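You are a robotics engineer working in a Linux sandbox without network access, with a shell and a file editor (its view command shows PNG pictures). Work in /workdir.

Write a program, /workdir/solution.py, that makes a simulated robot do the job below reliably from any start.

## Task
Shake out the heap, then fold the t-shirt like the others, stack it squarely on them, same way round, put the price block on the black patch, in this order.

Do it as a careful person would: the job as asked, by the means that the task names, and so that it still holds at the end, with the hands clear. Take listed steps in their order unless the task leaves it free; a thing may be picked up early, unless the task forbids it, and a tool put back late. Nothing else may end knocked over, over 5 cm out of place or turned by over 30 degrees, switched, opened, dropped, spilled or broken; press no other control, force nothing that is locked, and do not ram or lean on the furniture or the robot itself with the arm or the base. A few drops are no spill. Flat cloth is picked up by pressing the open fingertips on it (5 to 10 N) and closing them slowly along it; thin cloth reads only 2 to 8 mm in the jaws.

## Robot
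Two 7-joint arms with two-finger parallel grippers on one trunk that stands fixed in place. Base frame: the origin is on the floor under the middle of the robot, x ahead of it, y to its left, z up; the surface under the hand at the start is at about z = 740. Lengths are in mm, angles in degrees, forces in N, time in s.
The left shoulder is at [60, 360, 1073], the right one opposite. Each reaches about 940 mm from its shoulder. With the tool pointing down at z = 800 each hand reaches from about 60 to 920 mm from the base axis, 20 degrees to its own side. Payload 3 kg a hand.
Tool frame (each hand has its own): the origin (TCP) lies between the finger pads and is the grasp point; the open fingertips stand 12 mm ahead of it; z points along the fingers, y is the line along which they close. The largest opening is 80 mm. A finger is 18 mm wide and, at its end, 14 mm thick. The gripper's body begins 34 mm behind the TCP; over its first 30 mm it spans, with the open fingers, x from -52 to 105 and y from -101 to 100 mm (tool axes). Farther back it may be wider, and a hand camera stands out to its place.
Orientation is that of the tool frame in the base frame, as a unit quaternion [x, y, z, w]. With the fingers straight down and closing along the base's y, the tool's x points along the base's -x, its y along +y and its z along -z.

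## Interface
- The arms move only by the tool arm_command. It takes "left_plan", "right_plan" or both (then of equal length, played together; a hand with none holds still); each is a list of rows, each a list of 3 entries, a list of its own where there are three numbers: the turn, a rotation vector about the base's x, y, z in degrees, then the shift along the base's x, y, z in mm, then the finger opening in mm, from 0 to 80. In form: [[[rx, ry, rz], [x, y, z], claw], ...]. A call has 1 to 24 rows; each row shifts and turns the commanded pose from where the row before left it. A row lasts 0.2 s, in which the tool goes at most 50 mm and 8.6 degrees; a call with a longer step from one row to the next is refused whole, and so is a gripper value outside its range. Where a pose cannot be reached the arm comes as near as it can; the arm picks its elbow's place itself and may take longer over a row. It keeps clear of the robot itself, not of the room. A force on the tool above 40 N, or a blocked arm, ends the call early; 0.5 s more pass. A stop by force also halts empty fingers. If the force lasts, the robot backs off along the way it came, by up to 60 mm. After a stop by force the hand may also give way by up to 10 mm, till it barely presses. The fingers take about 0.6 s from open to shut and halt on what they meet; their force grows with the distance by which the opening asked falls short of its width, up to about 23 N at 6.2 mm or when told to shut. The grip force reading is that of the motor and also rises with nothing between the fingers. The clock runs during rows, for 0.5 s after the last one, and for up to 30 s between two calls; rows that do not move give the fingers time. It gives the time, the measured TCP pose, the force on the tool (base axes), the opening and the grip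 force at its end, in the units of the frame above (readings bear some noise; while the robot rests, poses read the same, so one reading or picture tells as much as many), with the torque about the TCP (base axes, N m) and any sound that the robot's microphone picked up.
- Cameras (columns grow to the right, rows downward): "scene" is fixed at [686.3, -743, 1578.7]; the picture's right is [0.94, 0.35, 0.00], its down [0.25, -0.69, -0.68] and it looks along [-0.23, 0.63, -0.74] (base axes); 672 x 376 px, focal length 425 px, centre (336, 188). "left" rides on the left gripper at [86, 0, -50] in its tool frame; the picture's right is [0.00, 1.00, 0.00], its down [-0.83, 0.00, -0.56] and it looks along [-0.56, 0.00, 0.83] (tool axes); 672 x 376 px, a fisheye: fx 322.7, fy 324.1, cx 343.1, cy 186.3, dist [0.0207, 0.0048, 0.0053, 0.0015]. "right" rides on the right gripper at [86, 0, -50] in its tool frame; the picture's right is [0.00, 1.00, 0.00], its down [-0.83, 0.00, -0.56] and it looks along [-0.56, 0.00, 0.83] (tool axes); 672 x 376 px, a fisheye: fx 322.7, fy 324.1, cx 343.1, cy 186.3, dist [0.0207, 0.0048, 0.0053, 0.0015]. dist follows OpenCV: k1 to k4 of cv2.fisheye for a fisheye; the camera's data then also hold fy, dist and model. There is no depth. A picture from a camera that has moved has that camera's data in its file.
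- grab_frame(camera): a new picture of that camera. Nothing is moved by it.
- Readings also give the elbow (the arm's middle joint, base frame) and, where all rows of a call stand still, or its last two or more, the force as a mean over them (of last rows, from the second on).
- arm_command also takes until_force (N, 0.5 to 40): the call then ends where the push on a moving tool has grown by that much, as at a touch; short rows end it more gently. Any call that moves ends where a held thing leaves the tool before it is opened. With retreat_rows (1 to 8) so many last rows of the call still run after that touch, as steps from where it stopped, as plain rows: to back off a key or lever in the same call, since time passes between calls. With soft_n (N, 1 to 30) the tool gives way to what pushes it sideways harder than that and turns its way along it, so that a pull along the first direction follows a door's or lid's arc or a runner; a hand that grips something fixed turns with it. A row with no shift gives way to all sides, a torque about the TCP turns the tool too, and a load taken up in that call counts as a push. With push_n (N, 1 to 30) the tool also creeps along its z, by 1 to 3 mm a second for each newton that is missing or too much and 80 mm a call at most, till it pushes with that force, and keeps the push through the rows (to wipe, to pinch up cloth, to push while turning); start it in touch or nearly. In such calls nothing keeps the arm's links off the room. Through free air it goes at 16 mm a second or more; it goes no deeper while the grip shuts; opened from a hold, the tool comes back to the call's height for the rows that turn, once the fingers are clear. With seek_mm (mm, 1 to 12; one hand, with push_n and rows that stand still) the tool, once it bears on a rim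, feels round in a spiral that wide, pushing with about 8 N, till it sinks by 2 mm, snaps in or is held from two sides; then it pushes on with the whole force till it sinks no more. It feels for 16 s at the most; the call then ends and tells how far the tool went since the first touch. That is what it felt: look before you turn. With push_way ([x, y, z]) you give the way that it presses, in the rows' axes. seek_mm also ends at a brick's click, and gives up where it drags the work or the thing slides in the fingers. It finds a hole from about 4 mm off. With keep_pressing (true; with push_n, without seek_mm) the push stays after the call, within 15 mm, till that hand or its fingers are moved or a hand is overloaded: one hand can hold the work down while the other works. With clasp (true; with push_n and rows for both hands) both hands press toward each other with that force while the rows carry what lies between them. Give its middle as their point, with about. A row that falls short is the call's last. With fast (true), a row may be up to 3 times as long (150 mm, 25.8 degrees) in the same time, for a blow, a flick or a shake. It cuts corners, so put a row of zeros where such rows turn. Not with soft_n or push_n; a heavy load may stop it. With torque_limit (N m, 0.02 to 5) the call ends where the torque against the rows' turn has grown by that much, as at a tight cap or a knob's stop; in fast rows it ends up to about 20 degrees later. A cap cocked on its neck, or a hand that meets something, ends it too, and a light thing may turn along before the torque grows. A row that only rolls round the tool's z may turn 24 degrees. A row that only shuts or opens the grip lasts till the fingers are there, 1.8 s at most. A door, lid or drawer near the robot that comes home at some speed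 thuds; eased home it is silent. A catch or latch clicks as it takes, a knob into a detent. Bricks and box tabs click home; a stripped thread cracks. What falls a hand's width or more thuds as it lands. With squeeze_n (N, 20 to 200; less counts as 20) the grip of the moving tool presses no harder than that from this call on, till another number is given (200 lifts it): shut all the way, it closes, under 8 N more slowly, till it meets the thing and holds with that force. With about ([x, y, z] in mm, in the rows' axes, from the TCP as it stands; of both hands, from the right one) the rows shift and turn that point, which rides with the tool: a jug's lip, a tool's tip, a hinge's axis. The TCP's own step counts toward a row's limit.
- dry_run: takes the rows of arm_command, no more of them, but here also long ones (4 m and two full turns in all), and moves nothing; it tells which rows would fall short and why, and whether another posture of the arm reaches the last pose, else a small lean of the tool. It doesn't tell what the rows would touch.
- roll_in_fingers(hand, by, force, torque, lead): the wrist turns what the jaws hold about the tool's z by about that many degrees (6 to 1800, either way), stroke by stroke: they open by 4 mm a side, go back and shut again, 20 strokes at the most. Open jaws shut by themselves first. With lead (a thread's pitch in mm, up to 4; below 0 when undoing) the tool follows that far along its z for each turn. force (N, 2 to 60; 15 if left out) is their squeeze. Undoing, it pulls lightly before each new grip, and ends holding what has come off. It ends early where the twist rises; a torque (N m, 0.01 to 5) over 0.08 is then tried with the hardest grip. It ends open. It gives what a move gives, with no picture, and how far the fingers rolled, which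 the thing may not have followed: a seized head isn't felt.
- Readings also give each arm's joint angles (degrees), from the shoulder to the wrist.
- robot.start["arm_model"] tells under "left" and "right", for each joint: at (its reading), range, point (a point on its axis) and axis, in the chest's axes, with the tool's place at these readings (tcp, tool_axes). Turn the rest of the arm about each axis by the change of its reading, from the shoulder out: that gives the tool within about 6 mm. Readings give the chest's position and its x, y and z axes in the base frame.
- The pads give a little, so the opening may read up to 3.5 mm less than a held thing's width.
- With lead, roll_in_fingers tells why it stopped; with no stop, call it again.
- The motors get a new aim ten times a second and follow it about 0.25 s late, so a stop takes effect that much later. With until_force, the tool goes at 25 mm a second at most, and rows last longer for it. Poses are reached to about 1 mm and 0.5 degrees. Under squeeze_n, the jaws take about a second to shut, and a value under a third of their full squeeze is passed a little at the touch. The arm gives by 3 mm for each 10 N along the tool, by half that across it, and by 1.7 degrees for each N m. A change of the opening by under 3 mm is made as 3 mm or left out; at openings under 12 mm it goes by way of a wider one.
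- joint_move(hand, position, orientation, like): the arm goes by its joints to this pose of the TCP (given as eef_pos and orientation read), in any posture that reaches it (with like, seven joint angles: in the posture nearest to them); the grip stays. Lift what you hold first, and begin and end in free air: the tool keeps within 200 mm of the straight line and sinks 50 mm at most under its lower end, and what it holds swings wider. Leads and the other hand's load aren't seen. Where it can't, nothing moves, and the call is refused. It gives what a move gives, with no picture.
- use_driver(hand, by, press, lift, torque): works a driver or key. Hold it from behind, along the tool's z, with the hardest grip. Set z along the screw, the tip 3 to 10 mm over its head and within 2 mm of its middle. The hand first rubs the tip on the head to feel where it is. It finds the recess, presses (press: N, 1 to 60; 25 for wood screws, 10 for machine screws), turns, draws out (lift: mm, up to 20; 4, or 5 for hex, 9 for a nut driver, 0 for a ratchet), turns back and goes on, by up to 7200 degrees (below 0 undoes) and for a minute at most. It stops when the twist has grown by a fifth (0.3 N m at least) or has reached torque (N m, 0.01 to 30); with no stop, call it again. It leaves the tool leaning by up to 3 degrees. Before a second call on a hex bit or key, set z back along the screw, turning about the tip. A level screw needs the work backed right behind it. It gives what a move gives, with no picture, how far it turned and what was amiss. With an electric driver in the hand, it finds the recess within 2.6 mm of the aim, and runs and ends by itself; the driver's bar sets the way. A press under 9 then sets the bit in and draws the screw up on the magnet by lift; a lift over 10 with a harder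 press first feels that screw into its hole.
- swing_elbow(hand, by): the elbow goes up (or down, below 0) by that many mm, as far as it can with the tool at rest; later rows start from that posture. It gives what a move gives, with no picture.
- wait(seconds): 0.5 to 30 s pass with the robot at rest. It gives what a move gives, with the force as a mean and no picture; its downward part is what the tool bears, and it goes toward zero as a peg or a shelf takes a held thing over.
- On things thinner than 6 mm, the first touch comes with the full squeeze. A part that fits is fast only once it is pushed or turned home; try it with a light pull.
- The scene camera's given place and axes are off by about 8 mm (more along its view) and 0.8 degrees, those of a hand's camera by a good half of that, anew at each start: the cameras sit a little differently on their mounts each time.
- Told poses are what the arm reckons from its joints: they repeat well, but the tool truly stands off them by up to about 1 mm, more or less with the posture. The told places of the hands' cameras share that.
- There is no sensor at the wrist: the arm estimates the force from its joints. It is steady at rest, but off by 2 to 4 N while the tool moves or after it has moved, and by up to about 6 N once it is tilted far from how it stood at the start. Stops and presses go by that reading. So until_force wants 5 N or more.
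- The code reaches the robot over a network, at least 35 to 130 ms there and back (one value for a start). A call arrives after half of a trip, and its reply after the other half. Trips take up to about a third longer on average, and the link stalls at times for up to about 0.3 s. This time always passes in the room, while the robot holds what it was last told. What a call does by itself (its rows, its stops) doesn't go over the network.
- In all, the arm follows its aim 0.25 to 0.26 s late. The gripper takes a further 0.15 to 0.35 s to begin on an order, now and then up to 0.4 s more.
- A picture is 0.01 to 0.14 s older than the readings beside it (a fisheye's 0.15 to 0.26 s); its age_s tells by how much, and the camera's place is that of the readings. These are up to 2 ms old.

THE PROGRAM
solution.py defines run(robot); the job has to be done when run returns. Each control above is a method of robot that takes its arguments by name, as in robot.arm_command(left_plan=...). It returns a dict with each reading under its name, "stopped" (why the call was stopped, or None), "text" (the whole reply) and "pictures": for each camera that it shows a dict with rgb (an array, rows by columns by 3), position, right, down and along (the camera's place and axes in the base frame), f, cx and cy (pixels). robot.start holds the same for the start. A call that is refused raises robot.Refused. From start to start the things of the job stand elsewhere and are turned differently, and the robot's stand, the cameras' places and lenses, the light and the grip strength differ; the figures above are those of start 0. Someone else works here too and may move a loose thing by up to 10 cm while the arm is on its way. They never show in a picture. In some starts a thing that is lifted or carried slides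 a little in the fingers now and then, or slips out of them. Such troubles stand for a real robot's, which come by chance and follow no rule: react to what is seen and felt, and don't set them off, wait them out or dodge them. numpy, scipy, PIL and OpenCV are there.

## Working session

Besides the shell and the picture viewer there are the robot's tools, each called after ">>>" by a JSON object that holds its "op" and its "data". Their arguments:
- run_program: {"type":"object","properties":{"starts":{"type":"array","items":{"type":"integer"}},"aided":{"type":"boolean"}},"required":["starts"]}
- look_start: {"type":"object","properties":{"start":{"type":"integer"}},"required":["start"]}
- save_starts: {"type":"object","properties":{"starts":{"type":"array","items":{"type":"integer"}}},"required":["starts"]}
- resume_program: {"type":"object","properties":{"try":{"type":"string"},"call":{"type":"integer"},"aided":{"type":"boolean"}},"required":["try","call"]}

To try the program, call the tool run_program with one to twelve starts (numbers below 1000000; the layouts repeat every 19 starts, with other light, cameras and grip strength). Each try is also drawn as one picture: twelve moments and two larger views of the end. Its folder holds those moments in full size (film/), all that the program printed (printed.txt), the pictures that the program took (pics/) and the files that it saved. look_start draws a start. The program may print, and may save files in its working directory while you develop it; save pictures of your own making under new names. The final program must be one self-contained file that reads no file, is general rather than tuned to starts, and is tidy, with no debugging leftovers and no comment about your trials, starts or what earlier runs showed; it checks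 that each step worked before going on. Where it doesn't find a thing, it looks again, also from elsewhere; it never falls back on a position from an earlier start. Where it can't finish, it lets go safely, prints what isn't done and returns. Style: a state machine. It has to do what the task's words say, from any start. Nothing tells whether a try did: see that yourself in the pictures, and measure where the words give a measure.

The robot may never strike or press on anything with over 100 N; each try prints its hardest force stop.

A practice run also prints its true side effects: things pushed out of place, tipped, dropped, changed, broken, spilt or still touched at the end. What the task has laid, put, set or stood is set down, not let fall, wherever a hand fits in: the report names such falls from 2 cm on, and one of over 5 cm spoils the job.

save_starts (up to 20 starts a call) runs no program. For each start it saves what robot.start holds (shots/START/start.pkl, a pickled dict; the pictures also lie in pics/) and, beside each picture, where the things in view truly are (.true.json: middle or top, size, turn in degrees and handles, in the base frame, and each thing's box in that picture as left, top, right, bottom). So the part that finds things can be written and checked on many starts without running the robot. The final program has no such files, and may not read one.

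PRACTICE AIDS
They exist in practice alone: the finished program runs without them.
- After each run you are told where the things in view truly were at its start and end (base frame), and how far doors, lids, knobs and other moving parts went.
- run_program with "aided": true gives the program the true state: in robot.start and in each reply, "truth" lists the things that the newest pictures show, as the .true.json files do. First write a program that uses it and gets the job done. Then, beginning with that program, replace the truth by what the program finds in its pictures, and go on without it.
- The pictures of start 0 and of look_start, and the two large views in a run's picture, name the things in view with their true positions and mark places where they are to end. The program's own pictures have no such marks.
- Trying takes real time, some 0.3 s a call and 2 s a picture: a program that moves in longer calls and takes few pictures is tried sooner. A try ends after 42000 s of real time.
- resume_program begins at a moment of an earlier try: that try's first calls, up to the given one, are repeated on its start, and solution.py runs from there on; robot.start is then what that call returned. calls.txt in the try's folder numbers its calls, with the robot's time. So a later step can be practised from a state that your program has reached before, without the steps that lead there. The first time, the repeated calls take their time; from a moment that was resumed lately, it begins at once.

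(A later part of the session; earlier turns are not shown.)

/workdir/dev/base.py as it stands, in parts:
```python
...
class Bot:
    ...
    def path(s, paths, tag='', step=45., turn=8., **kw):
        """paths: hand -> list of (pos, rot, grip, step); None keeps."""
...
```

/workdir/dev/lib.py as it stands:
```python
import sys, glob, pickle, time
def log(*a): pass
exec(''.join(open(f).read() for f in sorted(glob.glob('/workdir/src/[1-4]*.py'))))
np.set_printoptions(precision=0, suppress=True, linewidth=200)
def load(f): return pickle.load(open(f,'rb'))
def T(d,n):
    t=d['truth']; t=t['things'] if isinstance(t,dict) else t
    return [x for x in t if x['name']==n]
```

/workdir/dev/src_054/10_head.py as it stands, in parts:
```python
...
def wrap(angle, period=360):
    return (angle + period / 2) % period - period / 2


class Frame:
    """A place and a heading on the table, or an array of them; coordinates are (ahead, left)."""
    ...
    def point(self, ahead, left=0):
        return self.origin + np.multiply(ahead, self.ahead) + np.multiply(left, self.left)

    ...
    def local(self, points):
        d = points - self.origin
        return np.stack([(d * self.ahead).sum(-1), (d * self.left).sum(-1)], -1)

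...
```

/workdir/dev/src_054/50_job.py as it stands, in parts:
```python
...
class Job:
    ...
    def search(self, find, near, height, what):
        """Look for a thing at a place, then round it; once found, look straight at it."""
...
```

View /tmp/sc.png

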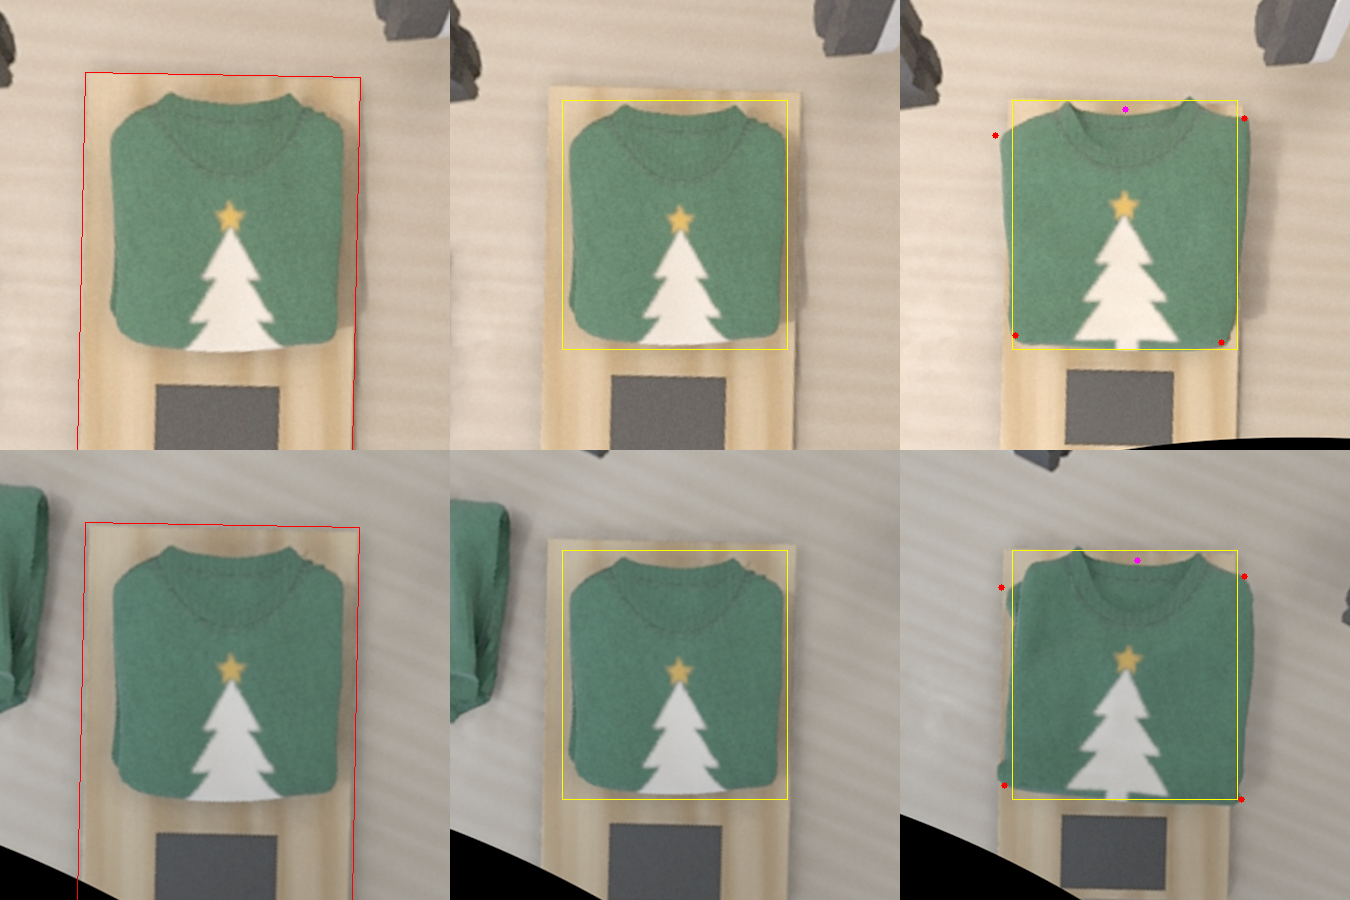

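```bash
cd /workdir; cat src/30_plan.py; grep -n 'SLIDE\|BOARD\|stopped\|HOME' runs/053_start164/log.txt runs/053_start164/printed.txt| cut -c1-220; cat dev/hook.py; cat dev/full.py
```

```text
# ---------------------------------------------------------------- planning

def grid_of_frames(xs, ys, angles):
    x, y, angle = (values.ravel() for values in np.meshgrid(xs, ys, angles))
    return Frame(np.c_[x, y], angle.astype(float))


def least(margins):
    return np.min(np.broadcast_arrays(*margins), axis=0)


def gap(a, rect_a, b, rect_b):
    """The clearance between two rectangles."""
    return least([a.distance(rect_a, p) for p in (b.origin, *b.corners(rect_b))]
                 + [b.distance(rect_b, p) for p in a.corners(rect_a)])


def between(start, end):
    """Poses of the board on the straight way from one to another."""
    share = np.linspace(0, 1, 9)
    first, last = start.point(BOARD_MIDDLE), end.point(BOARD_MIDDLE)
    return Frame(first + share[:, None] * (last - first), start.angle + share * wrap(end.angle - start.angle)).moved(-BOARD_MIDDLE)


def pushable(board):
    """Whether the right hand reaches the middle of both long sides of the board."""
    return all(span(RIGHT, board.point(BOARD_MIDDLE + 50, side * 120)) < 740 for side in (1, -1))


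class Layout:
    """Where things stand, and where there is room and reach for each step. Margins are in mm."""

    def __init__(self, edges, home, block):
        self.edges, self.home, self.block = edges, home, block
        self.wall = max(edges, key=lambda edge: edge[0] @ home.ahead)

    def from_wall(self, point):
        return self.wall[1] - point[:2] @ self.wall[0]

    def headroom(self, wrist):
        return max(SHELF_Z - wrist[2], self.from_wall(wrist) - SHELF_DEPTH)

    def in_the_open(self, frame, half_width):
        """The frame, drawn back so far that hands on either side of it can rise past the shelf."""
        room = min(self.from_wall(frame.point(0, side * half_width)) for side in (1, -1)) - SHELF_DEPTH - 15
        return Frame(frame.origin + min(room, 0) * self.wall[0], frame.angle)

    def on_table(self, points):
        return least([offset - points @ normal for normal, offset in self.edges] + [points[..., 0] - 250])

    def folding_margin(self, shirts):
        outline = [shirts.point(*p) for p in SHIRT if abs(p[1]) > 40]
        margins = [self.on_table(p) - 10 for p in outline]
        margins += [norm(p - self.block.origin) - 90 for p in outline + [shirts.point(80, -142)]]
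        margins += [self.home.distance(BOARD, p) - 50 for p in outline]
        for hand in HANDS:
            side = SIDE[hand]
            margins += [830 - span(hand, shirts.point(190, 135 * side)), 805 - span(hand, shirts.point(185, 75 * side)),
                        span(hand, shirts.point(-150, 82 * side)) - 380]
        return least(margins)

    def sliding_margin(self, boards, packet=None):
        press = boards.point(PRESS_ON_BOARD)
        margins = [self.on_table(press) - 20, self.on_table(boards.point(PILE_ON_BOARD)) - 130,
                   span(RIGHT, press) - 250, 820 - span(RIGHT, press), gap(boards, BOARD, self.block, BLOCK) - 15]
        return least(margins + [gap(boards, BOARD, packet, FOLDED) - 15] if packet else margins)

    def stacking_margin(self, boards, packet):
        piles = boards.moved(PILE_ON_BOARD)
        margins = [self.sliding_margin(boards, packet)]
        for hand in HANDS:
            margins += [905 - span(hand, piles.point(110, 78 * SIDE[hand])), span(hand, piles.point(-85, 78 * SIDE[hand])) - 440]
        return least(margins)

    def stands(self, start):
        """Places in reach of both hands to which the board can be slid, with the cost of each."""
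        xs, ys = np.arange(350, 760, 10), np.arange(-500, 200, 10)
        if pushable(start):
            boards = grid_of_frames(xs, ys, start.angle + np.arange(0, 25, 6))
            boards = boards[boards.angle - start.angle <= np.maximum(.1 * start.local(boards.origin)[:, 1], 1)]
        else:
            boards = grid_of_frames(xs, ys, start.angle)
            boards = Frame(boards.origin, start.angle - TRAIL * start.local(boards.origin)[:, 1])
        margin = self.stacking_margin(boards, None)
        boards = boards[margin >= min(0, margin.max() - 20)]
        return boards, .03 * norm(boards.origin - start.origin) + .15 * np.abs(boards.angle - start.angle)

    def work_frame(self):
        """Where to spread the shirt: the frame heads from its middle toward its hem."""
        shirts = grid_of_frames(np.arange(450, 760, 10), np.arange(-300, 400, 10), np.arange(-30, 31, 5))
        score = np.minimum(self.folding_margin(shirts), 30) - .2 * np.abs(shirts.angle)
        boards, cost = self.stands(self.home)

        def total(i):
            return score[i] + (np.minimum(self.stacking_margin(boards, shirts[i].moved(-95, -15)), 20) - cost).max() / 2
        return shirts[max(np.argsort(-score)[:400], key=total)]

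    def route(self, start, goal, packet):
        """The board's next stop on its way to a goal, bowed ahead to pass the other things, and the way's merit."""
        if abs(self.home.left @ (goal.origin - start.origin)) < 45:
            return goal, 15
        routes = []
        for out in (0, 40, 70, 100, 140):
            for back in (0, 40, 70, 100, 140):
                first, last = (Frame(frame.origin + bow * self.home.ahead, frame.angle) for frame, bow in ((start, out), (goal, back)))
                poses, travel = between(first, last), last.point(BOARD_MIDDLE) - first.point(BOARD_MIDDLE)
                slant = wrap(heading(travel) - (start.angle + goal.angle) / 2 - 90, 180)
                merit = min(self.sliding_margin(poses, packet).min(), 15) - .03 * (out + back) - 6 * bool(out)
                merit -= .6 * max(abs(slant) - 8, 0) * pushable(start)
                routes.append((first if out else poses[4 if norm(travel) > 250 and not pushable(start) else -1], merit))
        return max(routes, key=lambda route: route[1])

    def toward_stand(self, start, packet):
        """The board's next stop on its way to the best place for stacking this folded shirt."""
        boards, cost = self.stands(start)
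        score = np.minimum(self.stacking_margin(boards, packet), 30) - cost
        routes = {i: self.route(start, boards[i], packet) for i in np.argsort(-score)[:20]}
        return routes[max(routes, key=lambda i: score[i] + routes[i][1])][0]

runs/053_start164/log.txt:124:BOARD [ 403. -444.] -3.8 -66 268 60
runs/053_start164/log.txt:125:SLIDE [ 403. -444.] -4 -> [ 443. -447.] -4 push
runs/053_start164/log.txt:131:BOARD [ 435. -448.] -3.8 -89 269 63
runs/053_start164/log.txt:132:SLIDE [ 435. -448.] -4 -> [ 480. -240.] 2 push
runs/053_start164/log.txt:140:BOARD [ 442. -243.] 2.6 -5 59 10
runs/053_start164/log.txt:141:SLIDE [ 442. -243.] 3 -> [ 480. -240.] 3 push
runs/053_start164/log.txt:145:      >> stopped in row 2 (right hand): the force on the tool passed its limit at 40 N (the readings are from after the stop); the commanded pose is now the measured one
runs/053_start164/log.txt:146:TROUBLE stopped in row 2 (right hand): the force on the tool passed its limit at 40 N (the readings are from after the stop); the commanded pose is now the measured one
runs/053_start164/log.txt:153:BOARD [ 441. -242.] 2.3 -4 59 11
runs/053_start164/log.txt:185:HOME [ 25. 215.] 5.8
runs/053_start164/log.txt:186:SLIDE [ 443. -243.] 2 -> [ 483. -246.] 2 push
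runs/053_start164/log.txt:190:      >> stopped in row 2 (right hand): the force on the tool passed its limit at 40 N (the readings are from after the stop); the commanded pose is now the measured one
runs/053_start164/log.txt:191:TROUBLE stopped in row 2 (right hand): the force on the tool passed its limit at 40 N (the readings are from after the stop); the commanded pose is now the measured one
runs/053_start164/log.txt:198:HOME [ 23. 215.] 6.5
runs/053_start164/log.txt:199:SLIDE [ 441. -245.] 2 -> [ 481. -248.] 2 push
runs/053_start164/log.txt:207:HOME [ 60. 217.] 7.3
runs/053_start164/log.txt:208:SLIDE [ 479. -247.] 3 -> [ 443. -447.] -4 push
runs/053_start164/log.txt:214:HOME [75.  2.] 0.1
runs/053_start164/log.txt:215:SLIDE [ 478. -448.] -4 -> [ 403. -444.] -4 drag
runs/053_start164/log.txt:223:HOME [8. 1.] 0.3
runs/053_start164/log.txt:234:      >> stopped in row 7 (right hand): the force on the tool changed by as much as was asked; the commanded pose now lies on the row's line, as far along as the tool got
runs/053_start164/printed.txt:1:fetch_board: stopped in row 2 (right hand): the force on the tool passed its limit at 40 N (the readings are from after the stop); the commanded pose is now the measured one
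runs/053_start164/printed.txt:2:return_board: stopped in row 2 (right hand): the force on the tool passed its limit at 40 N (the readings are from after the stop); the commanded pose is now the measured one

# ======== dev hook
import pickle, time, traceback, inspect
np.set_printoptions(precision=0, suppress=True, linewidth=200)
_FILE = inspect.currentframe().f_code.co_filename; _LOG = open('log.txt', 'w'); _T0 = time.time()
def log(*a): print(*a, file=_LOG, flush=True)
def _truth(r, name='green t-shirt'):
    t = r.get('truth') or []; t = t['things'] if isinstance(t, dict) else t
    return [x for x in t if x['name'] == name]
class Spy:
    def __init__(s, robot): s.r = robot; s.start = robot.start; s.Refused = robot.Refused; s.k = 0; s.n = 0
    def where(s): return '/'.join(f.function for f in inspect.stack(0)[2:11][::-1] if f.filename == _FILE and f.function not in ('g', 'go', 'run', 'call', 'main', 'picture', '<module>', '<listcomp>', '<lambda>', 'attempt', '_checked_go'))
    def __getattr__(s, name):
        def call(**kw):
            s.k += 1
            try: r = getattr(s.r, name)(**kw)
            except s.Refused as e: log(f'#{s.k} >> REFUSED', name, s.where(), str(e)[:300]); raise
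            if name == 'dry_run':
                if 'every row' not in r['text']: log(f'#{s.k} DRY', s.where(), r['text'][:400])
            elif name == 'grab_frame':
                s.n += 1; c = kw['camera']; tag = f'{s.n:02d}_' + s.where().split('/')[0]
                pickle.dump({'pic': r['pictures'][c], 'truth': r.get('truth'), 'mount': Spy.job.arms.mount_errors.get(c, np.zeros(6))}, open(f'v_{tag}.pkl', 'wb'))
                t = _truth(r); log(f'#{s.k} pic {tag} {c}', *([t[0]['top_z'], t[0]['lies_open'], np.array(t[0]['own_corners'] + [t[0]['neck']]).astype(int).tolist()] if t else []))
            else:
                log(f"#{s.k} [{time.time()-_T0:.0f}s {r['time_s']:.0f}] {s.where()}", *[f"|{h[0]} {np.round(r[h+'_eef_pos']).astype(int).tolist()} Fz{r[h+'_contact_force'][2]} w{r[h+'_width']} q{np.round(r[h+'_joint angles']).astype(int).tolist()} Ey{r[h+'_elbow'][1]:.0f}".replace(', ', ',') for h in HANDS if h + '_plan' in kw or name != 'arm_command'])
                for line in r['text'].split('\n'):
                    if line.strip() and not line.startswith(('left_', 'right_', 'chest', 'time_s', 'left joints', 'right joints', 'truth', 'stops so far')): log('      >>', line[:300])
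            return r
        return call
def run(robot):
    try: main(Spy(robot))
    except Exception as e: log(traceback.format_exc()); print('CRASH', repr(e)[:150])

_KEYS = 'board work shirt pile'.split()
def _save(job, name):
    d = {k: getattr(job, k) for k in _KEYS}; d.update(home=job.layout.home, block=job.layout.block)
    d = {k: (v.origin, v.angle) if isinstance(v, Frame) else v for k, v in d.items()}
    d.update(edges=job.layout.edges, yaws={h: job.arms.aim[h].yaw for h in HANDS}, done=job.done, mount=job.arms.mount_errors, calibrated=job.calibrated)
    pickle.dump(d, open(name, 'wb'))
STOP = globals().get('STOP') or ''
def _wrap(name):
    f = getattr(Job, name)
    def g(self):
        log(f'== {name} (after call {self.arms.robot.k})')
        if self.layout and name.startswith(('check', 'fetch', 'stack', 'return', 'place')): _save(self, f'job_{self.arms.robot.k:03d}_{name}.pkl')
        if name in STOP.split(): return None
        try:
            nxt = f(self)
            return self.take_off if name == 'check_stack' and globals().get('FORCE') and not self.visits[self.take_off] else nxt
        except Trouble as t: log('TROUBLE', t); raise
    g.__name__ = name; setattr(Job, name, g)
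for _n in 'survey check_spread calibrate draw_out shake_out check_sides fold_corner fold_sleeve check_strip fold_half check_packet fetch_board stack find_packet check_stack take_off tuck_in return_board place_block right_block check_block'.split():
    if hasattr(Job, _n): _wrap(_n)
_go = Arms.go
def _checked_go(self, **kw):
    lay = Spy.job.layout
    if lay:
        worst = min([lay.headroom(wrist_of(aim[h].position, aim[h].lean)) for _, aim in self.steps for h in HANDS] or [0])
        if worst < -5: log('SHELF', round(worst))
    return _go(self, **kw)
Arms.go = _checked_go
def main(robot):
    job = Spy.job = Job(robot); R = globals().get('RESUME')
    if 'RESUMES' in globals():
        best = min(RESUMES, key=lambda r: math.dist(r[0], robot.start['right_eef_pos'])); R = best[1:3]; log('FROM', best[3])
    if 'variant' in globals(): variant(robot)
    if R:
        d = pickle.loads(bytes.fromhex(R[1])); F = lambda k: d[k] and Frame(*d[k])
        job.board, job.work, job.shirt, job.pile = F('board'), F('work'), F('shirt'), F('pile'); job.layout = Layout(d['edges'], F('home'), F('block')); job.done = d.get('done', 0); job.arms.mount_errors = d.get('mount', job.arms.mount_errors); job.calibrated = d.get('calibrated', True)
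        job.arms.aim = {h: Pose(yaw=d['yaws'][h], opening=max(30, min(80, robot.start[h + '_width']))) for h in HANDS}; job.arms.take(robot.start); job.cloth = True
    job.run(getattr(job, R[0] if R else 'survey'))
```

```bash
cd /workdir && sed -n '122,153p;184,206p' runs/053_start164/log.txt | cut -c1-230; grep -n -i 'stop' runs/054_start204/calls.txt; ls runs/054_start204/pics | grep png | tr '\n' ' '; sed -n 140,215p runs/054_start204/calls.txt | tr '\n' ';'
```

```text
#147 [1534s 193] fetch_board/see_board/search/look |l [607,419,940] Fz0.8 w79.7 q[12,11,-18,126,5,43,-4] Ey357 |r [469,-451,1037] Fz-0.4 w79.7 q[3,-3,-16,125,-1,85,1] Ey-379
#148 pic 30_fetch_board right 777.0 0.29 [[440, 29, 744], [444, -5, 744], [492, -16, 749], [521, -4, 751], [422, 15, 742]]
BOARD [ 403. -444.] -3.8 -66 268 60
SLIDE [ 403. -444.] -4 -> [ 443. -447.] -4 push
#150 [1544s 199] fetch_board/slide_board/push_board |l [607,419,940] Fz0.0 w79.7 q[12,11,-18,126,5,44,-3] Ey357 |r [377,-443,759] Fz1.9 w79.7 q[0,17,-12,157,4,21,-12] Ey-377
#152 [1548s 201] fetch_board/slide_board/push_board |r [367,-443,883] Fz0.0 w79.7 q[1,-11,-16,161,-8,44,-4] Ey-383
== fetch_board (after call 152)
#154 [1551s 202] fetch_board/see_board/search/look |l [607,419,940] Fz1.7 w79.7 q[12,11,-18,126,5,44,-3] Ey357 |r [510,-455,1036] Fz1.0 w79.7 q[2,4,-15,116,1,87,-1] Ey-377
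#155 pic 31_fetch_board right 777.0 0.29 [[440, 29, 744], [444, -5, 744], [492, -16, 749], [521, -4, 751], [422, 15, 742]]
BOARD [ 435. -448.] -3.8 -89 269 63
SLIDE [ 435. -448.] -4 -> [ 480. -240.] 2 push
#157 [1562s 209] fetch_board/slide_board/push_board |l [607,419,940] Fz3.0 w79.7 q[12,11,-18,126,5,44,-3] Ey357 |r [537,-583,757] Fz2.0 w79.7 q[-10,35,-17,121,44,40,31] Ey-426
#159 [1574s 214] fetch_board/slide_board/push_board |r [595,-378,882] Fz-0.8 w79.7 q[10,17,-15,127,33,44,58] Ey-353
== fetch_board (after call 159)
#161 [1580s 218] fetch_board/see_board/search/look |l [607,419,940] Fz0.5 w79.7 q[12,11,-18,126,5,44,-4] Ey357 |r [546,-231,1036] Fz0.5 w79.7 q[18,11,-4,107,1,89,-1] Ey-321
#162 pic 32_fetch_board right 777.0 0.29 [[440, 29, 744], [444, -5, 744], [492, -16, 749], [521, -4, 751], [422, 15, 742]]
#164 [1582s 219] fetch_board/see_board/search/look |l [607,419,940] Fz0.4 w79.7 q[12,11,-18,126,5,44,-3] Ey357 |r [468,-235,1037] Fz1.2 w79.7 q[19,-2,-2,124,0,85,0] Ey-340
#165 pic 33_fetch_board right 777.0 0.29 [[440, 29, 744], [444, -5, 744], [492, -16, 749], [521, -4, 751], [422, 15, 742]]
BOARD [ 442. -243.] 2.6 -5 59 10
SLIDE [ 442. -243.] 3 -> [ 480. -240.] 3 push
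#167 [1590s 223] fetch_board/slide_board/drag_board |l [607,418,940] Fz0.4 w79.7 q[12,11,-18,126,5,44,-3] Ey357 |r [428,-252,767] Fz7.5 w65.8 q[20,19,-3,149,10,25,5] Ey-303
#169 [1593s 224] fetch_board/slide_board/drag_board |r [428,-252,767] Fz14.5 w65.8 q[20,19,-3,149,10,25,5] Ey-303
#171 [1595s 225] fetch_board/slide_board/drag_board |r [429,-251,767] Fz2.2 w65.8 q[20,19,-3,149,10,25,5] Ey-302
      >> stopped in row 2 (right hand): the force on the tool passed its limit at 40 N (the readings are from after the stop); the commanded pose is now the measured one
TROUBLE stopped in row 2 (right hand): the force on the tool passed its limit at 40 N (the readings are from after the stop); the commanded pose is now the measured one
#173 [1598s 226] let_go |r [428,-252,880] Fz0.1 w65.8 q[21,-1,-5,151,4,43,10] Ey-340
#175 [1599s 227] let_go |l [606,418,940] Fz1.0 w79.7 q[12,11,-18,126,5,44,-3] Ey357
#177 [1602s 229] let_go |r [609,-398,940] Fz1.6 w79.7 q[10,11,-14,126,4,44,-3] Ey-356
== fetch_board (after call 177)
#179 [1604s 230] fetch_board/see_board/search/look |l [607,418,940] Fz0.5 w79.7 q[12,11,-18,126,5,44,-3] Ey357 |r [508,-234,1037] Fz1.8 w79.7 q[20,4,-4,116,0,86,0] Ey-330
#180 pic 34_fetch_board right 777.0 0.29 [[440, 29, 744], [444, -5, 744], [492, -16, 749], [521, -4, 751], [422, 15, 742]]
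BOARD [ 441. -242.] 2.3 -4 59 11
#211 pic 44_return_board right 825.0 0.31 [[657, -216, 806], [665, -295, 799], [636, -284, 812], [614, -269, 814], [696, -235, 794]]
HOME [ 25. 215.] 5.8
SLIDE [ 443. -243.] 2 -> [ 483. -246.] 2 push
#213 [2201s 270] return_board/slide_board/drag_board |l [607,419,940] Fz-0.3 w79.9 q[0,11,-6,126,1,44,-1] Ey369 |r [428,-235,767] Fz8.8 w65.5 q[20,19,-1,148,9,24,8] Ey-300
#215 [2204s 271] return_board/slide_board/drag_board |r [428,-235,767] Fz13.5 w65.5 q[20,19,-1,148,9,24,8] Ey-300
#217 [2211s 272] return_board/slide_board/drag_board |r [430,-236,767] Fz1.2 w65.5 q[20,19,-1,148,9,24,8] Ey-300
      >> stopped in row 2 (right hand): the force on the tool passed its limit at 40 N (the readings are from after the stop); the commanded pose is now the measured one
TROUBLE stopped in row 2 (right hand): the force on the tool passed its limit at 40 N (the readings are from after the stop); the commanded pose is now the measured one
#219 [2214s 274] let_go |r [431,-235,879] Fz0.7 w65.5 q[20,0,-3,150,5,42,12] Ey-335
#221 [2215s 275] let_go |l [608,419,940] Fz0.6 w79.9 q[0,10,-6,126,2,43,-1] Ey369
#223 [2218s 277] let_go |r [609,-397,940] Fz0.5 w79.7 q[8,11,-12,126,3,44,-2] Ey-357
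== return_board (after call 223)
#225 [2221s 279] return_board/see_board/search/look |l [608,418,941] Fz0.3 w79.9 q[0,10,-6,126,2,44,-1] Ey369 |r [510,-235,1036] Fz0.6 w79.7 q[18,4,-3,116,0,87,0] Ey-330
#226 pic 45_return_board right 825.0 0.31 [[658, -216, 806], [666, -295, 799], [637, -283, 812], [614, -269, 814], [697, -235, 794]]
HOME [ 23. 215.] 6.5
SLIDE [ 441. -245.] 2 -> [ 481. -248.] 2 push
#228 [2228s 283] return_board/slide_board/drag_board |l [606,418,940] Fz1.2 w79.9 q[0,10,-6,126,2,43,-1] Ey369 |r [425,-237,767] Fz10.5 w65.5 q[19,19,0,149,9,25,8] Ey-303
#230 [2232s 284] return_board/slide_board/drag_board |r [425,-237,767] Fz17.3 w65.5 q[19,19,0,149,9,25,8] Ey-303
#232 [2245s 285] return_board/slide_board/drag_board |r [464,-240,767] Fz24.7 w65.5 q[18,22,-1,144,7,25,8] Ey-302
#234 [2254s 287] return_board/slide_board/drag_board |r [452,-242,883] Fz0.5 w65.5 q[18,1,-2,148,4,41,10] Ey-336
== return_board (after call 234)
#236 [2256s 288] return_board/see_board/search/look |l [607,419,940] Fz1.8 w79.9 q[0,10,-6,126,2,43,-1] Ey369 |r [547,-240,1036] Fz0.8 w79.7 q[16,11,-3,108,1,89,-1] Ey-325
#237 pic 46_return_board right 825.0 0.31 [[694, -215, 806], [703, -294, 799], [674, -283, 812], [651, -269, 814], [733, -234, 794]]
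000_left.png 000_right.png 000_scene.png 003_left.png 004_right.png 007_left.png 008_right.png 012_right.png 016_left.png 019_left.png 028_right.png 032_right.png 050_left.png 053_left.png 057_left.png 060_right.png 064_right.png 067_right.png 071_right.png 089_left.png 093_left.png 103_left.png 107_right.png 117_left.png 121_left.png 131_left.png 134_right.png 145_left.png 148_right.png 159_left.png 163_right.png 166_right.png 169_right.png 177_right.png 181_right.png 197_right.png 213_right.png 229_right.png 232_right.png 235_left.png 239_right.png 245_left.png 246_right.png 256_right.png 259_right.png 267_right.png 279_right.png 282_right.png 285_right.png 301_right.png 140 181.2 s dry_run;141 183.7 s arm_command;142 183.8 s grab_frame;143 184.0 s dry_run;144 186.5 s arm_command;145 186.6 s grab_frame;146 187.2 s dry_run;147 193.3 s arm_command;148 193.4 s dry_run;149 198.4 s arm_command;150 198.4 s dry_run;151 202.2 s arm_command;152 202.3 s grab_frame;153 202.4 s dry_run;154 203.7 s arm_command;155 203.8 s grab_frame;156 203.9 s dry_run;157 207.9 s arm_command;158 208.0 s dry_run;159 209.2 s arm_command;160 209.2 s dry_run;161 210.4 s arm_command;162 210.5 s dry_run;163 211.7 s arm_command;164 211.7 s dry_run;165 212.5 s arm_command;166 212.6 s dry_run;167 215.3 s arm_command;168 215.4 s dry_run;169 217.9 s arm_command;170 218.0 s grab_frame;171 218.2 s dry_run;172 222.7 s arm_command;173 222.8 s dry_run;174 223.9 s arm_command;175 224.0 s dry_run;176 225.1 s arm_command;177 225.2 s dry_run;178 226.4 s arm_command;179 226.4 s dry_run;180 227.2 s arm_command;181 227.3 s dry_run;182 230.0 s arm_command;183 230.1 s dry_run;184 231.9 s arm_command;185 231.9 s grab_frame;186 232.1 s dry_run;187 235.9 s arm_command;188 236.0 s dry_run;189 237.2 s arm_command;190 237.2 s dry_run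;191 238.9 s arm_command;192 239.0 s dry_run;193 240.9 s arm_command;194 241.0 s dry_run;195 241.8 s arm_command;196 241.9 s dry_run;197 244.4 s arm_command;198 244.5 s dry_run;199 246.2 s arm_command;200 246.3 s grab_frame;201 246.4 s dry_run;202 247.8 s arm_command;203 247.9 s grab_frame;204 248.0 s dry_run;205 250.7 s arm_command;206 250.8 s grab_frame;207 251.1 s dry_run;208 255.6 s arm_command;209 255.7 s grab_frame;210 255.8 s dry_run;211 259.4 s arm_command;212 259.5 s dry_run;213 262.5 s arm_command;214 264.1 s wait;215 264.2 s grab_frame;
```

```bash
cd /workdir && cat > /tmp/sl.py <<'E'
exec(open('/workdir/dev/lib.py').read())
import re
N=r'\[ *(-?\d+)\. +(-?\d+)\.\]'
rows=[]
for d in sorted(glob.glob('/workdir/runs/04[789]*')+glob.glob('/workdir/runs/05[023]*')):
    L=open(d+'/log.txt').read().split('\n')
    for i,l in enumerate(L):
        m=re.match(rf'SLIDE {N} (-?\d+) -> {N} (-?\d+)',l)
        if not m: continue
        v=list(map(float,m.groups())); kind='push' if 'push_board' in L[i+1] else 'drag'
        nxt=next((re.search(r'pic (\d+_\w+)',x)[1] for x in L[i+1:] if ' pic ' in x),None)
        if not nxt: continue
        b=T(load(f'{d}/v_{nxt}.pkl'),'pine display board')
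        if not b: continue
        S,G=Frame(v[:2],v[2]),Frame(v[3:5],v[5]); E=Frame(b[0]['centre'][:2],wrap(b[0]['yaw']+90-v[2],180)+v[2])
        M=Frame(S.point(120),(S.angle+G.angle)/2); want,got=M.local(G.point(120)),M.local(E.origin)
        stop=any('passed its limit' in x for x in L[i+1:i+6])
        if kind=='push' and abs(want[1])>80: rows.append((int(d[-3:]),*want,G.angle-S.angle,*got,E.angle-S.angle))
        if kind=='drag' and want[0]>abs(want[1]): print('fwd drag',d[-12:],S.origin,want,got,stop)
R=np.array(rows); R=R[np.lexsort((R[:,1],R[:,2]>0))]; print(R)
np.set_printoptions(precision=2)
for s in (1,-1):
    r=R[R[:,2]*s>0]; A=np.c_[r[:,1],r[:,3],np.ones(len(r))]; c=np.linalg.lstsq(A,r[:,4],rcond=None)[0]; print(s,len(r),c,(r[:,4]-A@c).std())
E
python3 /tmp/sl.py
```

```text
fwd drag 047_start105 [553.  13.] [80. 61.] [71. 37.] False
fwd drag 047_start107 [ 454. -217.] [40.  1.] [38.  0.] False
fwd drag 047_start108 [ 450. -294.] [40. -4.] [39. -3.] False
fwd drag 047_start110 [ 732. -166.] [133.  45.] [135.  34.] False
fwd drag 047_start110 [605. -33.] [33. 22.] [32. 15.] False
fwd drag 047_start111 [ 380. -478.] [ 38. -12.] [33. -5.] False
fwd drag /047_start98 [575. -27.] [57. 40.] [57. 26.] False
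fwd drag 048_start112 [615. -52.] [123.  66.] [114.  43.] False
fwd drag 048_start113 [516. 102.] [124.  65.] [123.  53.] False
fwd drag 048_start114 [ 415. -270.] [45. 11.] [43. 12.] False
fwd drag 048_start116 [ 405. -333.] [35. -0.] [ 1. -1.] True
fwd drag 048_start117 [ 722. -156.] [135.  37.] [135.  25.] False
fwd drag 048_start117 [600. -19.] [34. 21.] [37. 16.] False
fwd drag 048_start118 [606. -36.] [59. 37.] [61. 33.] False
fwd drag 048_start121 [ 451. -231.] [40. -4.] [37. -5.] False
fwd drag 048_start123 [593. -18.] [35. 20.] [38. 16.] False
fwd drag 049_start124 [586.  11.] [59. 37.] [58. 31.] False
fwd drag 049_start126 [ 449. -241.] [40. -4.] [34. -2.] False
fwd drag 049_start129 [ 727. -153.] [133.  42.] [135.  29.] False
fwd drag 049_start129 [589. -38.] [59. 37.] [57. 30.] False
fwd drag 049_start130 [ 384. -482.] [ 38. -12.] [ 0. -0.] True
fwd drag 049_start130 [ 385. -482.] [ 38. -12.] [32. -8.] False
fwd drag 049_start131 [592. -52.] [61. 35.] [54. 20.] False
fwd drag 049_start134 [607. -10.] [33. 22.] [30. 15.] False
fwd drag 050_start136 [ 725. -194.] [135.  39.] [128.  27.] False
fwd drag 050_start136 [602. -30.] [32. 24.] [27. 16.] False
fwd drag 050_start137 [615. -40.] [34. 22.] [31. 15.] False
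fwd drag 050_start137 [638. -16.] [32. 22.] [29. 13.] False
fwd drag 050_start138 [592. -44.] [61. 35.] [63. 25.] False
fwd drag 050_start145 [ 447. -240.] [40. -3.] [39. -2.] False
fwd drag 050_start148 [ 754. -164.] [97. 29.] [91. 18.] False
fwd drag 050_start148 [595. -43.] [58. 40.] [53. 20.] False
fwd drag 050_start148 [581. -36.] [59. 37.] [52. 18.] False
fwd drag 050_start149 [ 385. -478.] [ 38. -13.] [ 29. -10.] False
fwd drag 050_start151 [568. 102.] [87. 48.] [82. 28.] False
fwd drag 050_start151 [560. 104.] [88. 48.] [79. 24.] False
fwd drag 052_start154 [ 405. -334.] [46.  9.] [44.  6.] False
fwd drag 052_start155 [ 720. -174.] [134.  39.] [133.  36.] False
fwd drag 052_start155 [609. -33.] [35. 20.] [35. 17.] False
fwd drag 052_start156 [610. -43.] [57. 42.] [49. 23.] False
fwd drag 052_start160 [626. -45.] [60. 36.] [57. 23.] False
fwd drag 052_start161 [615. -16.] [32. 24.] [27. 12.] False
fwd drag 052_start161 [599. -20.] [56. 42.] [50. 23.] False
fwd drag 052_start162 [574.  11.] [59. 37.] [58. 26.] False
fwd drag 053_start164 [ 442. -243.] [38.  1.] [ 1. -2.] True
fwd drag 053_start164 [ 443. -243.] [40. -4.] [ 0. -0.] True
fwd drag 053_start164 [ 441. -245.] [40. -4.] [39. -1.] False
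fwd drag 053_start166 [ 367. -292.] [83. 12.] [71. 13.] False
fwd drag 053_start166 [ 385. -247.] [75.  1.] [68.  2.] False
fwd drag 053_start167 [ 734. -142.] [134.  41.] [132.  28.] False
fwd drag 053_start167 [580. -44.] [60. 36.] [65. 31.] False
fwd drag 053_start167 [ 726. -155.] [135.  32.] [136.  22.] False
fwd drag 053_start167 [597. -41.] [35. 18.] [37. 13.] False
fwd drag 053_start169 [607. -40.] [59. 37.] [51. 20.] False
fwd drag 053_start170 [555. 110.] [85. 53.] [81. 32.] False
fwd drag 053_start170 [543.  97.] [88. 47.] [83. 31.] False
fwd drag 053_start170 [540.  95.] [89. 44.] [85. 26.] False
fwd drag 053_start171 [ 414. -281.] [36.  1.] [33.  2.] False
fwd drag 053_start173 [ 378. -294.] [72. -2.] [70. -4.] False
fwd drag 053_start174 [ 710. -163.] [134.  43.] [136.  35.] False
fwd drag 053_start174 [593. -24.] [34. 21.] [40. 19.] False
fwd drag 053_start174 [ 716. -154.] [133.  41.] [133.  31.] False
fwd drag 053_start174 [594. -19.] [34. 21.] [34. 12.] False
fwd drag 053_start175 [594. -36.] [63. 32.] [63. 29.] False
[[ 173.  -64. -270.  -13.    5. -273.  -12.]
 [ 114.  -40. -161.   -3.    1. -161.   -3.]
 [ 166.  -40. -204.    0.    1. -202.    0.]
 [ 166.  -36. -181.   -6.   -1. -182.   -6.]
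 [ 154.  -34. -240.  -13.    5. -242.  -12.]
 [ 164.  -34. -215.   -7.    2. -216.   -7.]
 [ 145.  -34. -217.   -5.    2. -217.   -4.]
 [ 149.  -33. -228.  -20.    0. -232.  -20.]
 [ 107.  -32. -230.    0.    2. -227.    0.]
 [ 121.  -32. -210.   -6.    1. -211.   -6.]
 [ 154.  -30. -212.  -19.    1. -215.  -19.]
 [ 111.  -29. -226.  -18.    1. -230.  -18.]
 [ 120.  -27. -194.   -6.    0. -194.   -6.]
 [ 101.  -25. -193.    1.    2. -192.    1.]
 [ 139.  -25. -206.   -1.    1. -205.   -1.]
 [ 109.  -24. -140.  -11.    2. -141.  -10.]
 [ 158.  -23. -146.   -5.   -1. -148.   -5.]
 [ 108.   -5. -180.   -6.    0. -180.   -6.]
 [ 147.   -3. -147.  -13.    0. -147.  -13.]
 [ 145.   -1. -199.   -5.    2. -198.   -4.]
 [ 135.    0. -260.  -11.    1. -261.  -11.]
 [ 159.    1. -200.   -4.    1. -198.   -4.]
 [ 133.    3. -118.   -4.    0. -116.   -4.]
 [ 106.    3.  -91.   -7.    0.  -91.   -7.]
 [ 147.    4. -140.  -11.    2. -139.  -11.]
 [ 171.    4. -132.    0.   -1. -131.    0.]
 [ 163.    4.  -93.   -7.    1.  -93.   -7.]
 [ 116.    4. -231.  -13.    3. -231.  -13.]
 [ 152.    5. -132.    0.    1. -130.    0.]
 [ 165.    6. -210.    0.    0. -209.    0.]
 [ 125.    7. -118.   -4.    2. -117.   -4.]
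 [ 127.    7. -199.    0.    1. -197.    0.]
 [ 140.    9. -224.    0.    4. -221.    1.]
 [ 149.   23. -255.  -18.    0. -252.  -18.]
 [ 168.   31. -234.  -18.    3. -229.  -18.]
 [ 149.   32. -254.  -18.    2. -250.  -18.]
 [ 106.   -6.   91.    6.   -1.   89.    6.]
 [ 163.   -3.   91.    6.    2.   90.    5.]
 [ 152.    4.  133.    0.    0.  133.    0.]
 [ 125.    8.  118.    6.    2.  119.    6.]
 [ 158.   10.  147.    6.    1.  146.    5.]
 [ 133.   11.  140.    0.   -1.  140.    0.]
 [ 127.   14.  199.    0.   -1.  196.    0.]
 [ 133.   14.  104.    0.   -0.  105.    0.]
 [ 147.   14.  147.   12.    1.  146.   12.]
 [ 168.   17.  235.   18.    1.  231.   18.]
 [ 130.   17.  223.   18.    2.  220.   18.]
 [ 140.   19.  224.    0.    1.  224.    0.]
 [ 147.   19.  145.   12.    2.  143.   11.]
 [ 111.   21.  236.   18.    2.  231.   18.]
 [ 128.   21.  145.   12.    4.  142.   11.]
 [ 109.   22.  145.   12.    4.  140.   12.]
 [ 154.   22.  217.   18.    3.  213.   17.]
 [ 145.   22.  201.    6.    3.  200.    5.]
 [ 165.   23.  208.    0.   -1.  209.    0.]
 [ 149.   24.  254.   18.    2.  250.   18.]
 [ 107.   26.  230.    0.    0.  232.    0.]
 [ 159.   29.  206.    6.    5.  203.    5.]
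 [ 149.   29.  230.   18.    3.  224.   17.]
 [ 139.   31.  205.    0.   -2.  205.    0.]
 [ 121.   31.  215.    6.    2.  212.    6.]
 [ 108.   32.  180.    6.    1.  177.    6.]
 [ 145.   33.  223.    6.    1.  221.    6.]
 [ 101.   33.  197.    0.    2.  195.    0.]
 [ 135.   34.  263.   12.   -0.  262.   12.]
 [ 149.   34.  252.   18.    3.  245.   18.]
 [ 120.   34.  198.    6.    1.  196.    6.]
 [ 154.   34.  230.   12.   -0.  226.   12.]
 [ 126.   35.  220.    6.    3.  217.    6.]
 [ 116.   37.  231.   12.    3.  227.   12.]
 [ 171.   38.  131.    0.    1.  131.    0.]
 [ 164.   41.  221.    6.    3.  217.    6.]
 [ 114.   47.  141.    0.    2.  141.    0.]
 [ 166.   77.  202.    0.    1.  202.    1.]
 [ 173.   84.  268.   12.    4.  262.   12.]
 [ 166.   87.  171.    6.    3.  167.    5.]]
1 40 [ 0.03  0.12 -0.17] 1.2740719390521265
-1 36 [-0.01 -0.03  0.95] 1.3229425230582768
```

```bash
cd /workdir; cat > dev/all.py <<'E'
import sys,glob,os,numpy as np,cv2,json
from PIL import Image
T=[]
for f in sorted(glob.glob(f'/workdir/runs/{sys.argv[1]}/pics/*.png')):
    n=int(os.path.basename(f).split('_')[0]); j=json.load(open(f[:-4]+'.json'))
    if not int(sys.argv[2])<=n<=int(sys.argv[3]) or j['position'][2]<1000: continue
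    im=np.array(Image.open(f).convert('RGB'))[10:330,170:510][::-1,::-1]; im=cv2.resize((255*(im/255.)**.65).astype('u1'),(170,160),interpolation=cv2.INTER_AREA); cv2.putText(im,os.path.basename(f)[:5],(2,12),0,.45,(255,255,0),1); T.append(im)
c=9
while len(T)%c: T.append(0*T[0])
Image.fromarray(np.vstack([np.hstack(T[k:k+c]) for k in range(0,len(T),c)])).save('/tmp/all.png')
E
python3 dev/all.py 054_start208 14 650
```

```text
(no output)
```

View /tmp/all.png

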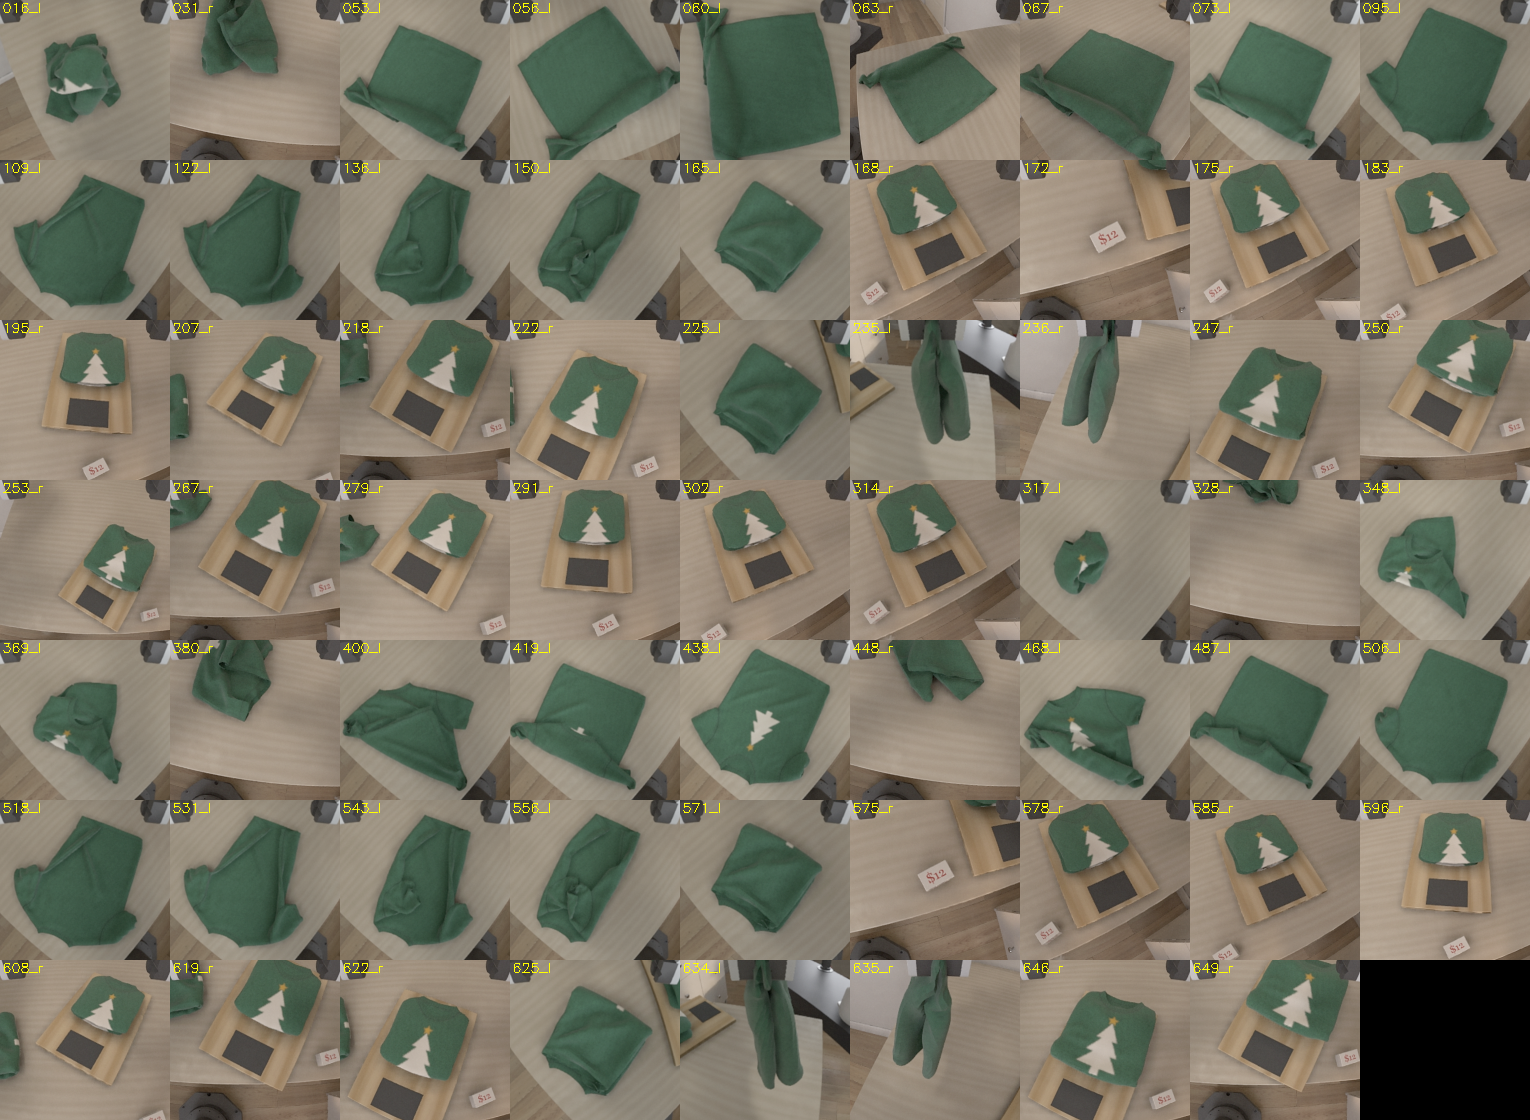

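```bash
cd /workdir && for s in 203:360 206:393 209:454; do python3 dev/all.py 054_start${s%:*} 14 ${s#*:}; cp /tmp/all.png /tmp/all_${s%:*}.png; done; python3 -c "
from PIL import Image; import numpy as np
a=np.vstack([np.array(Image.open(f'/tmp/all_{s}.png')) for s in (203,206,209)]); im=Image.fromarray(a); im.resize((im.width*3//4,im.height*3//4)).save('/tmp/all.png'); print(im.size)"
```

```text
(1530, 2400)
```

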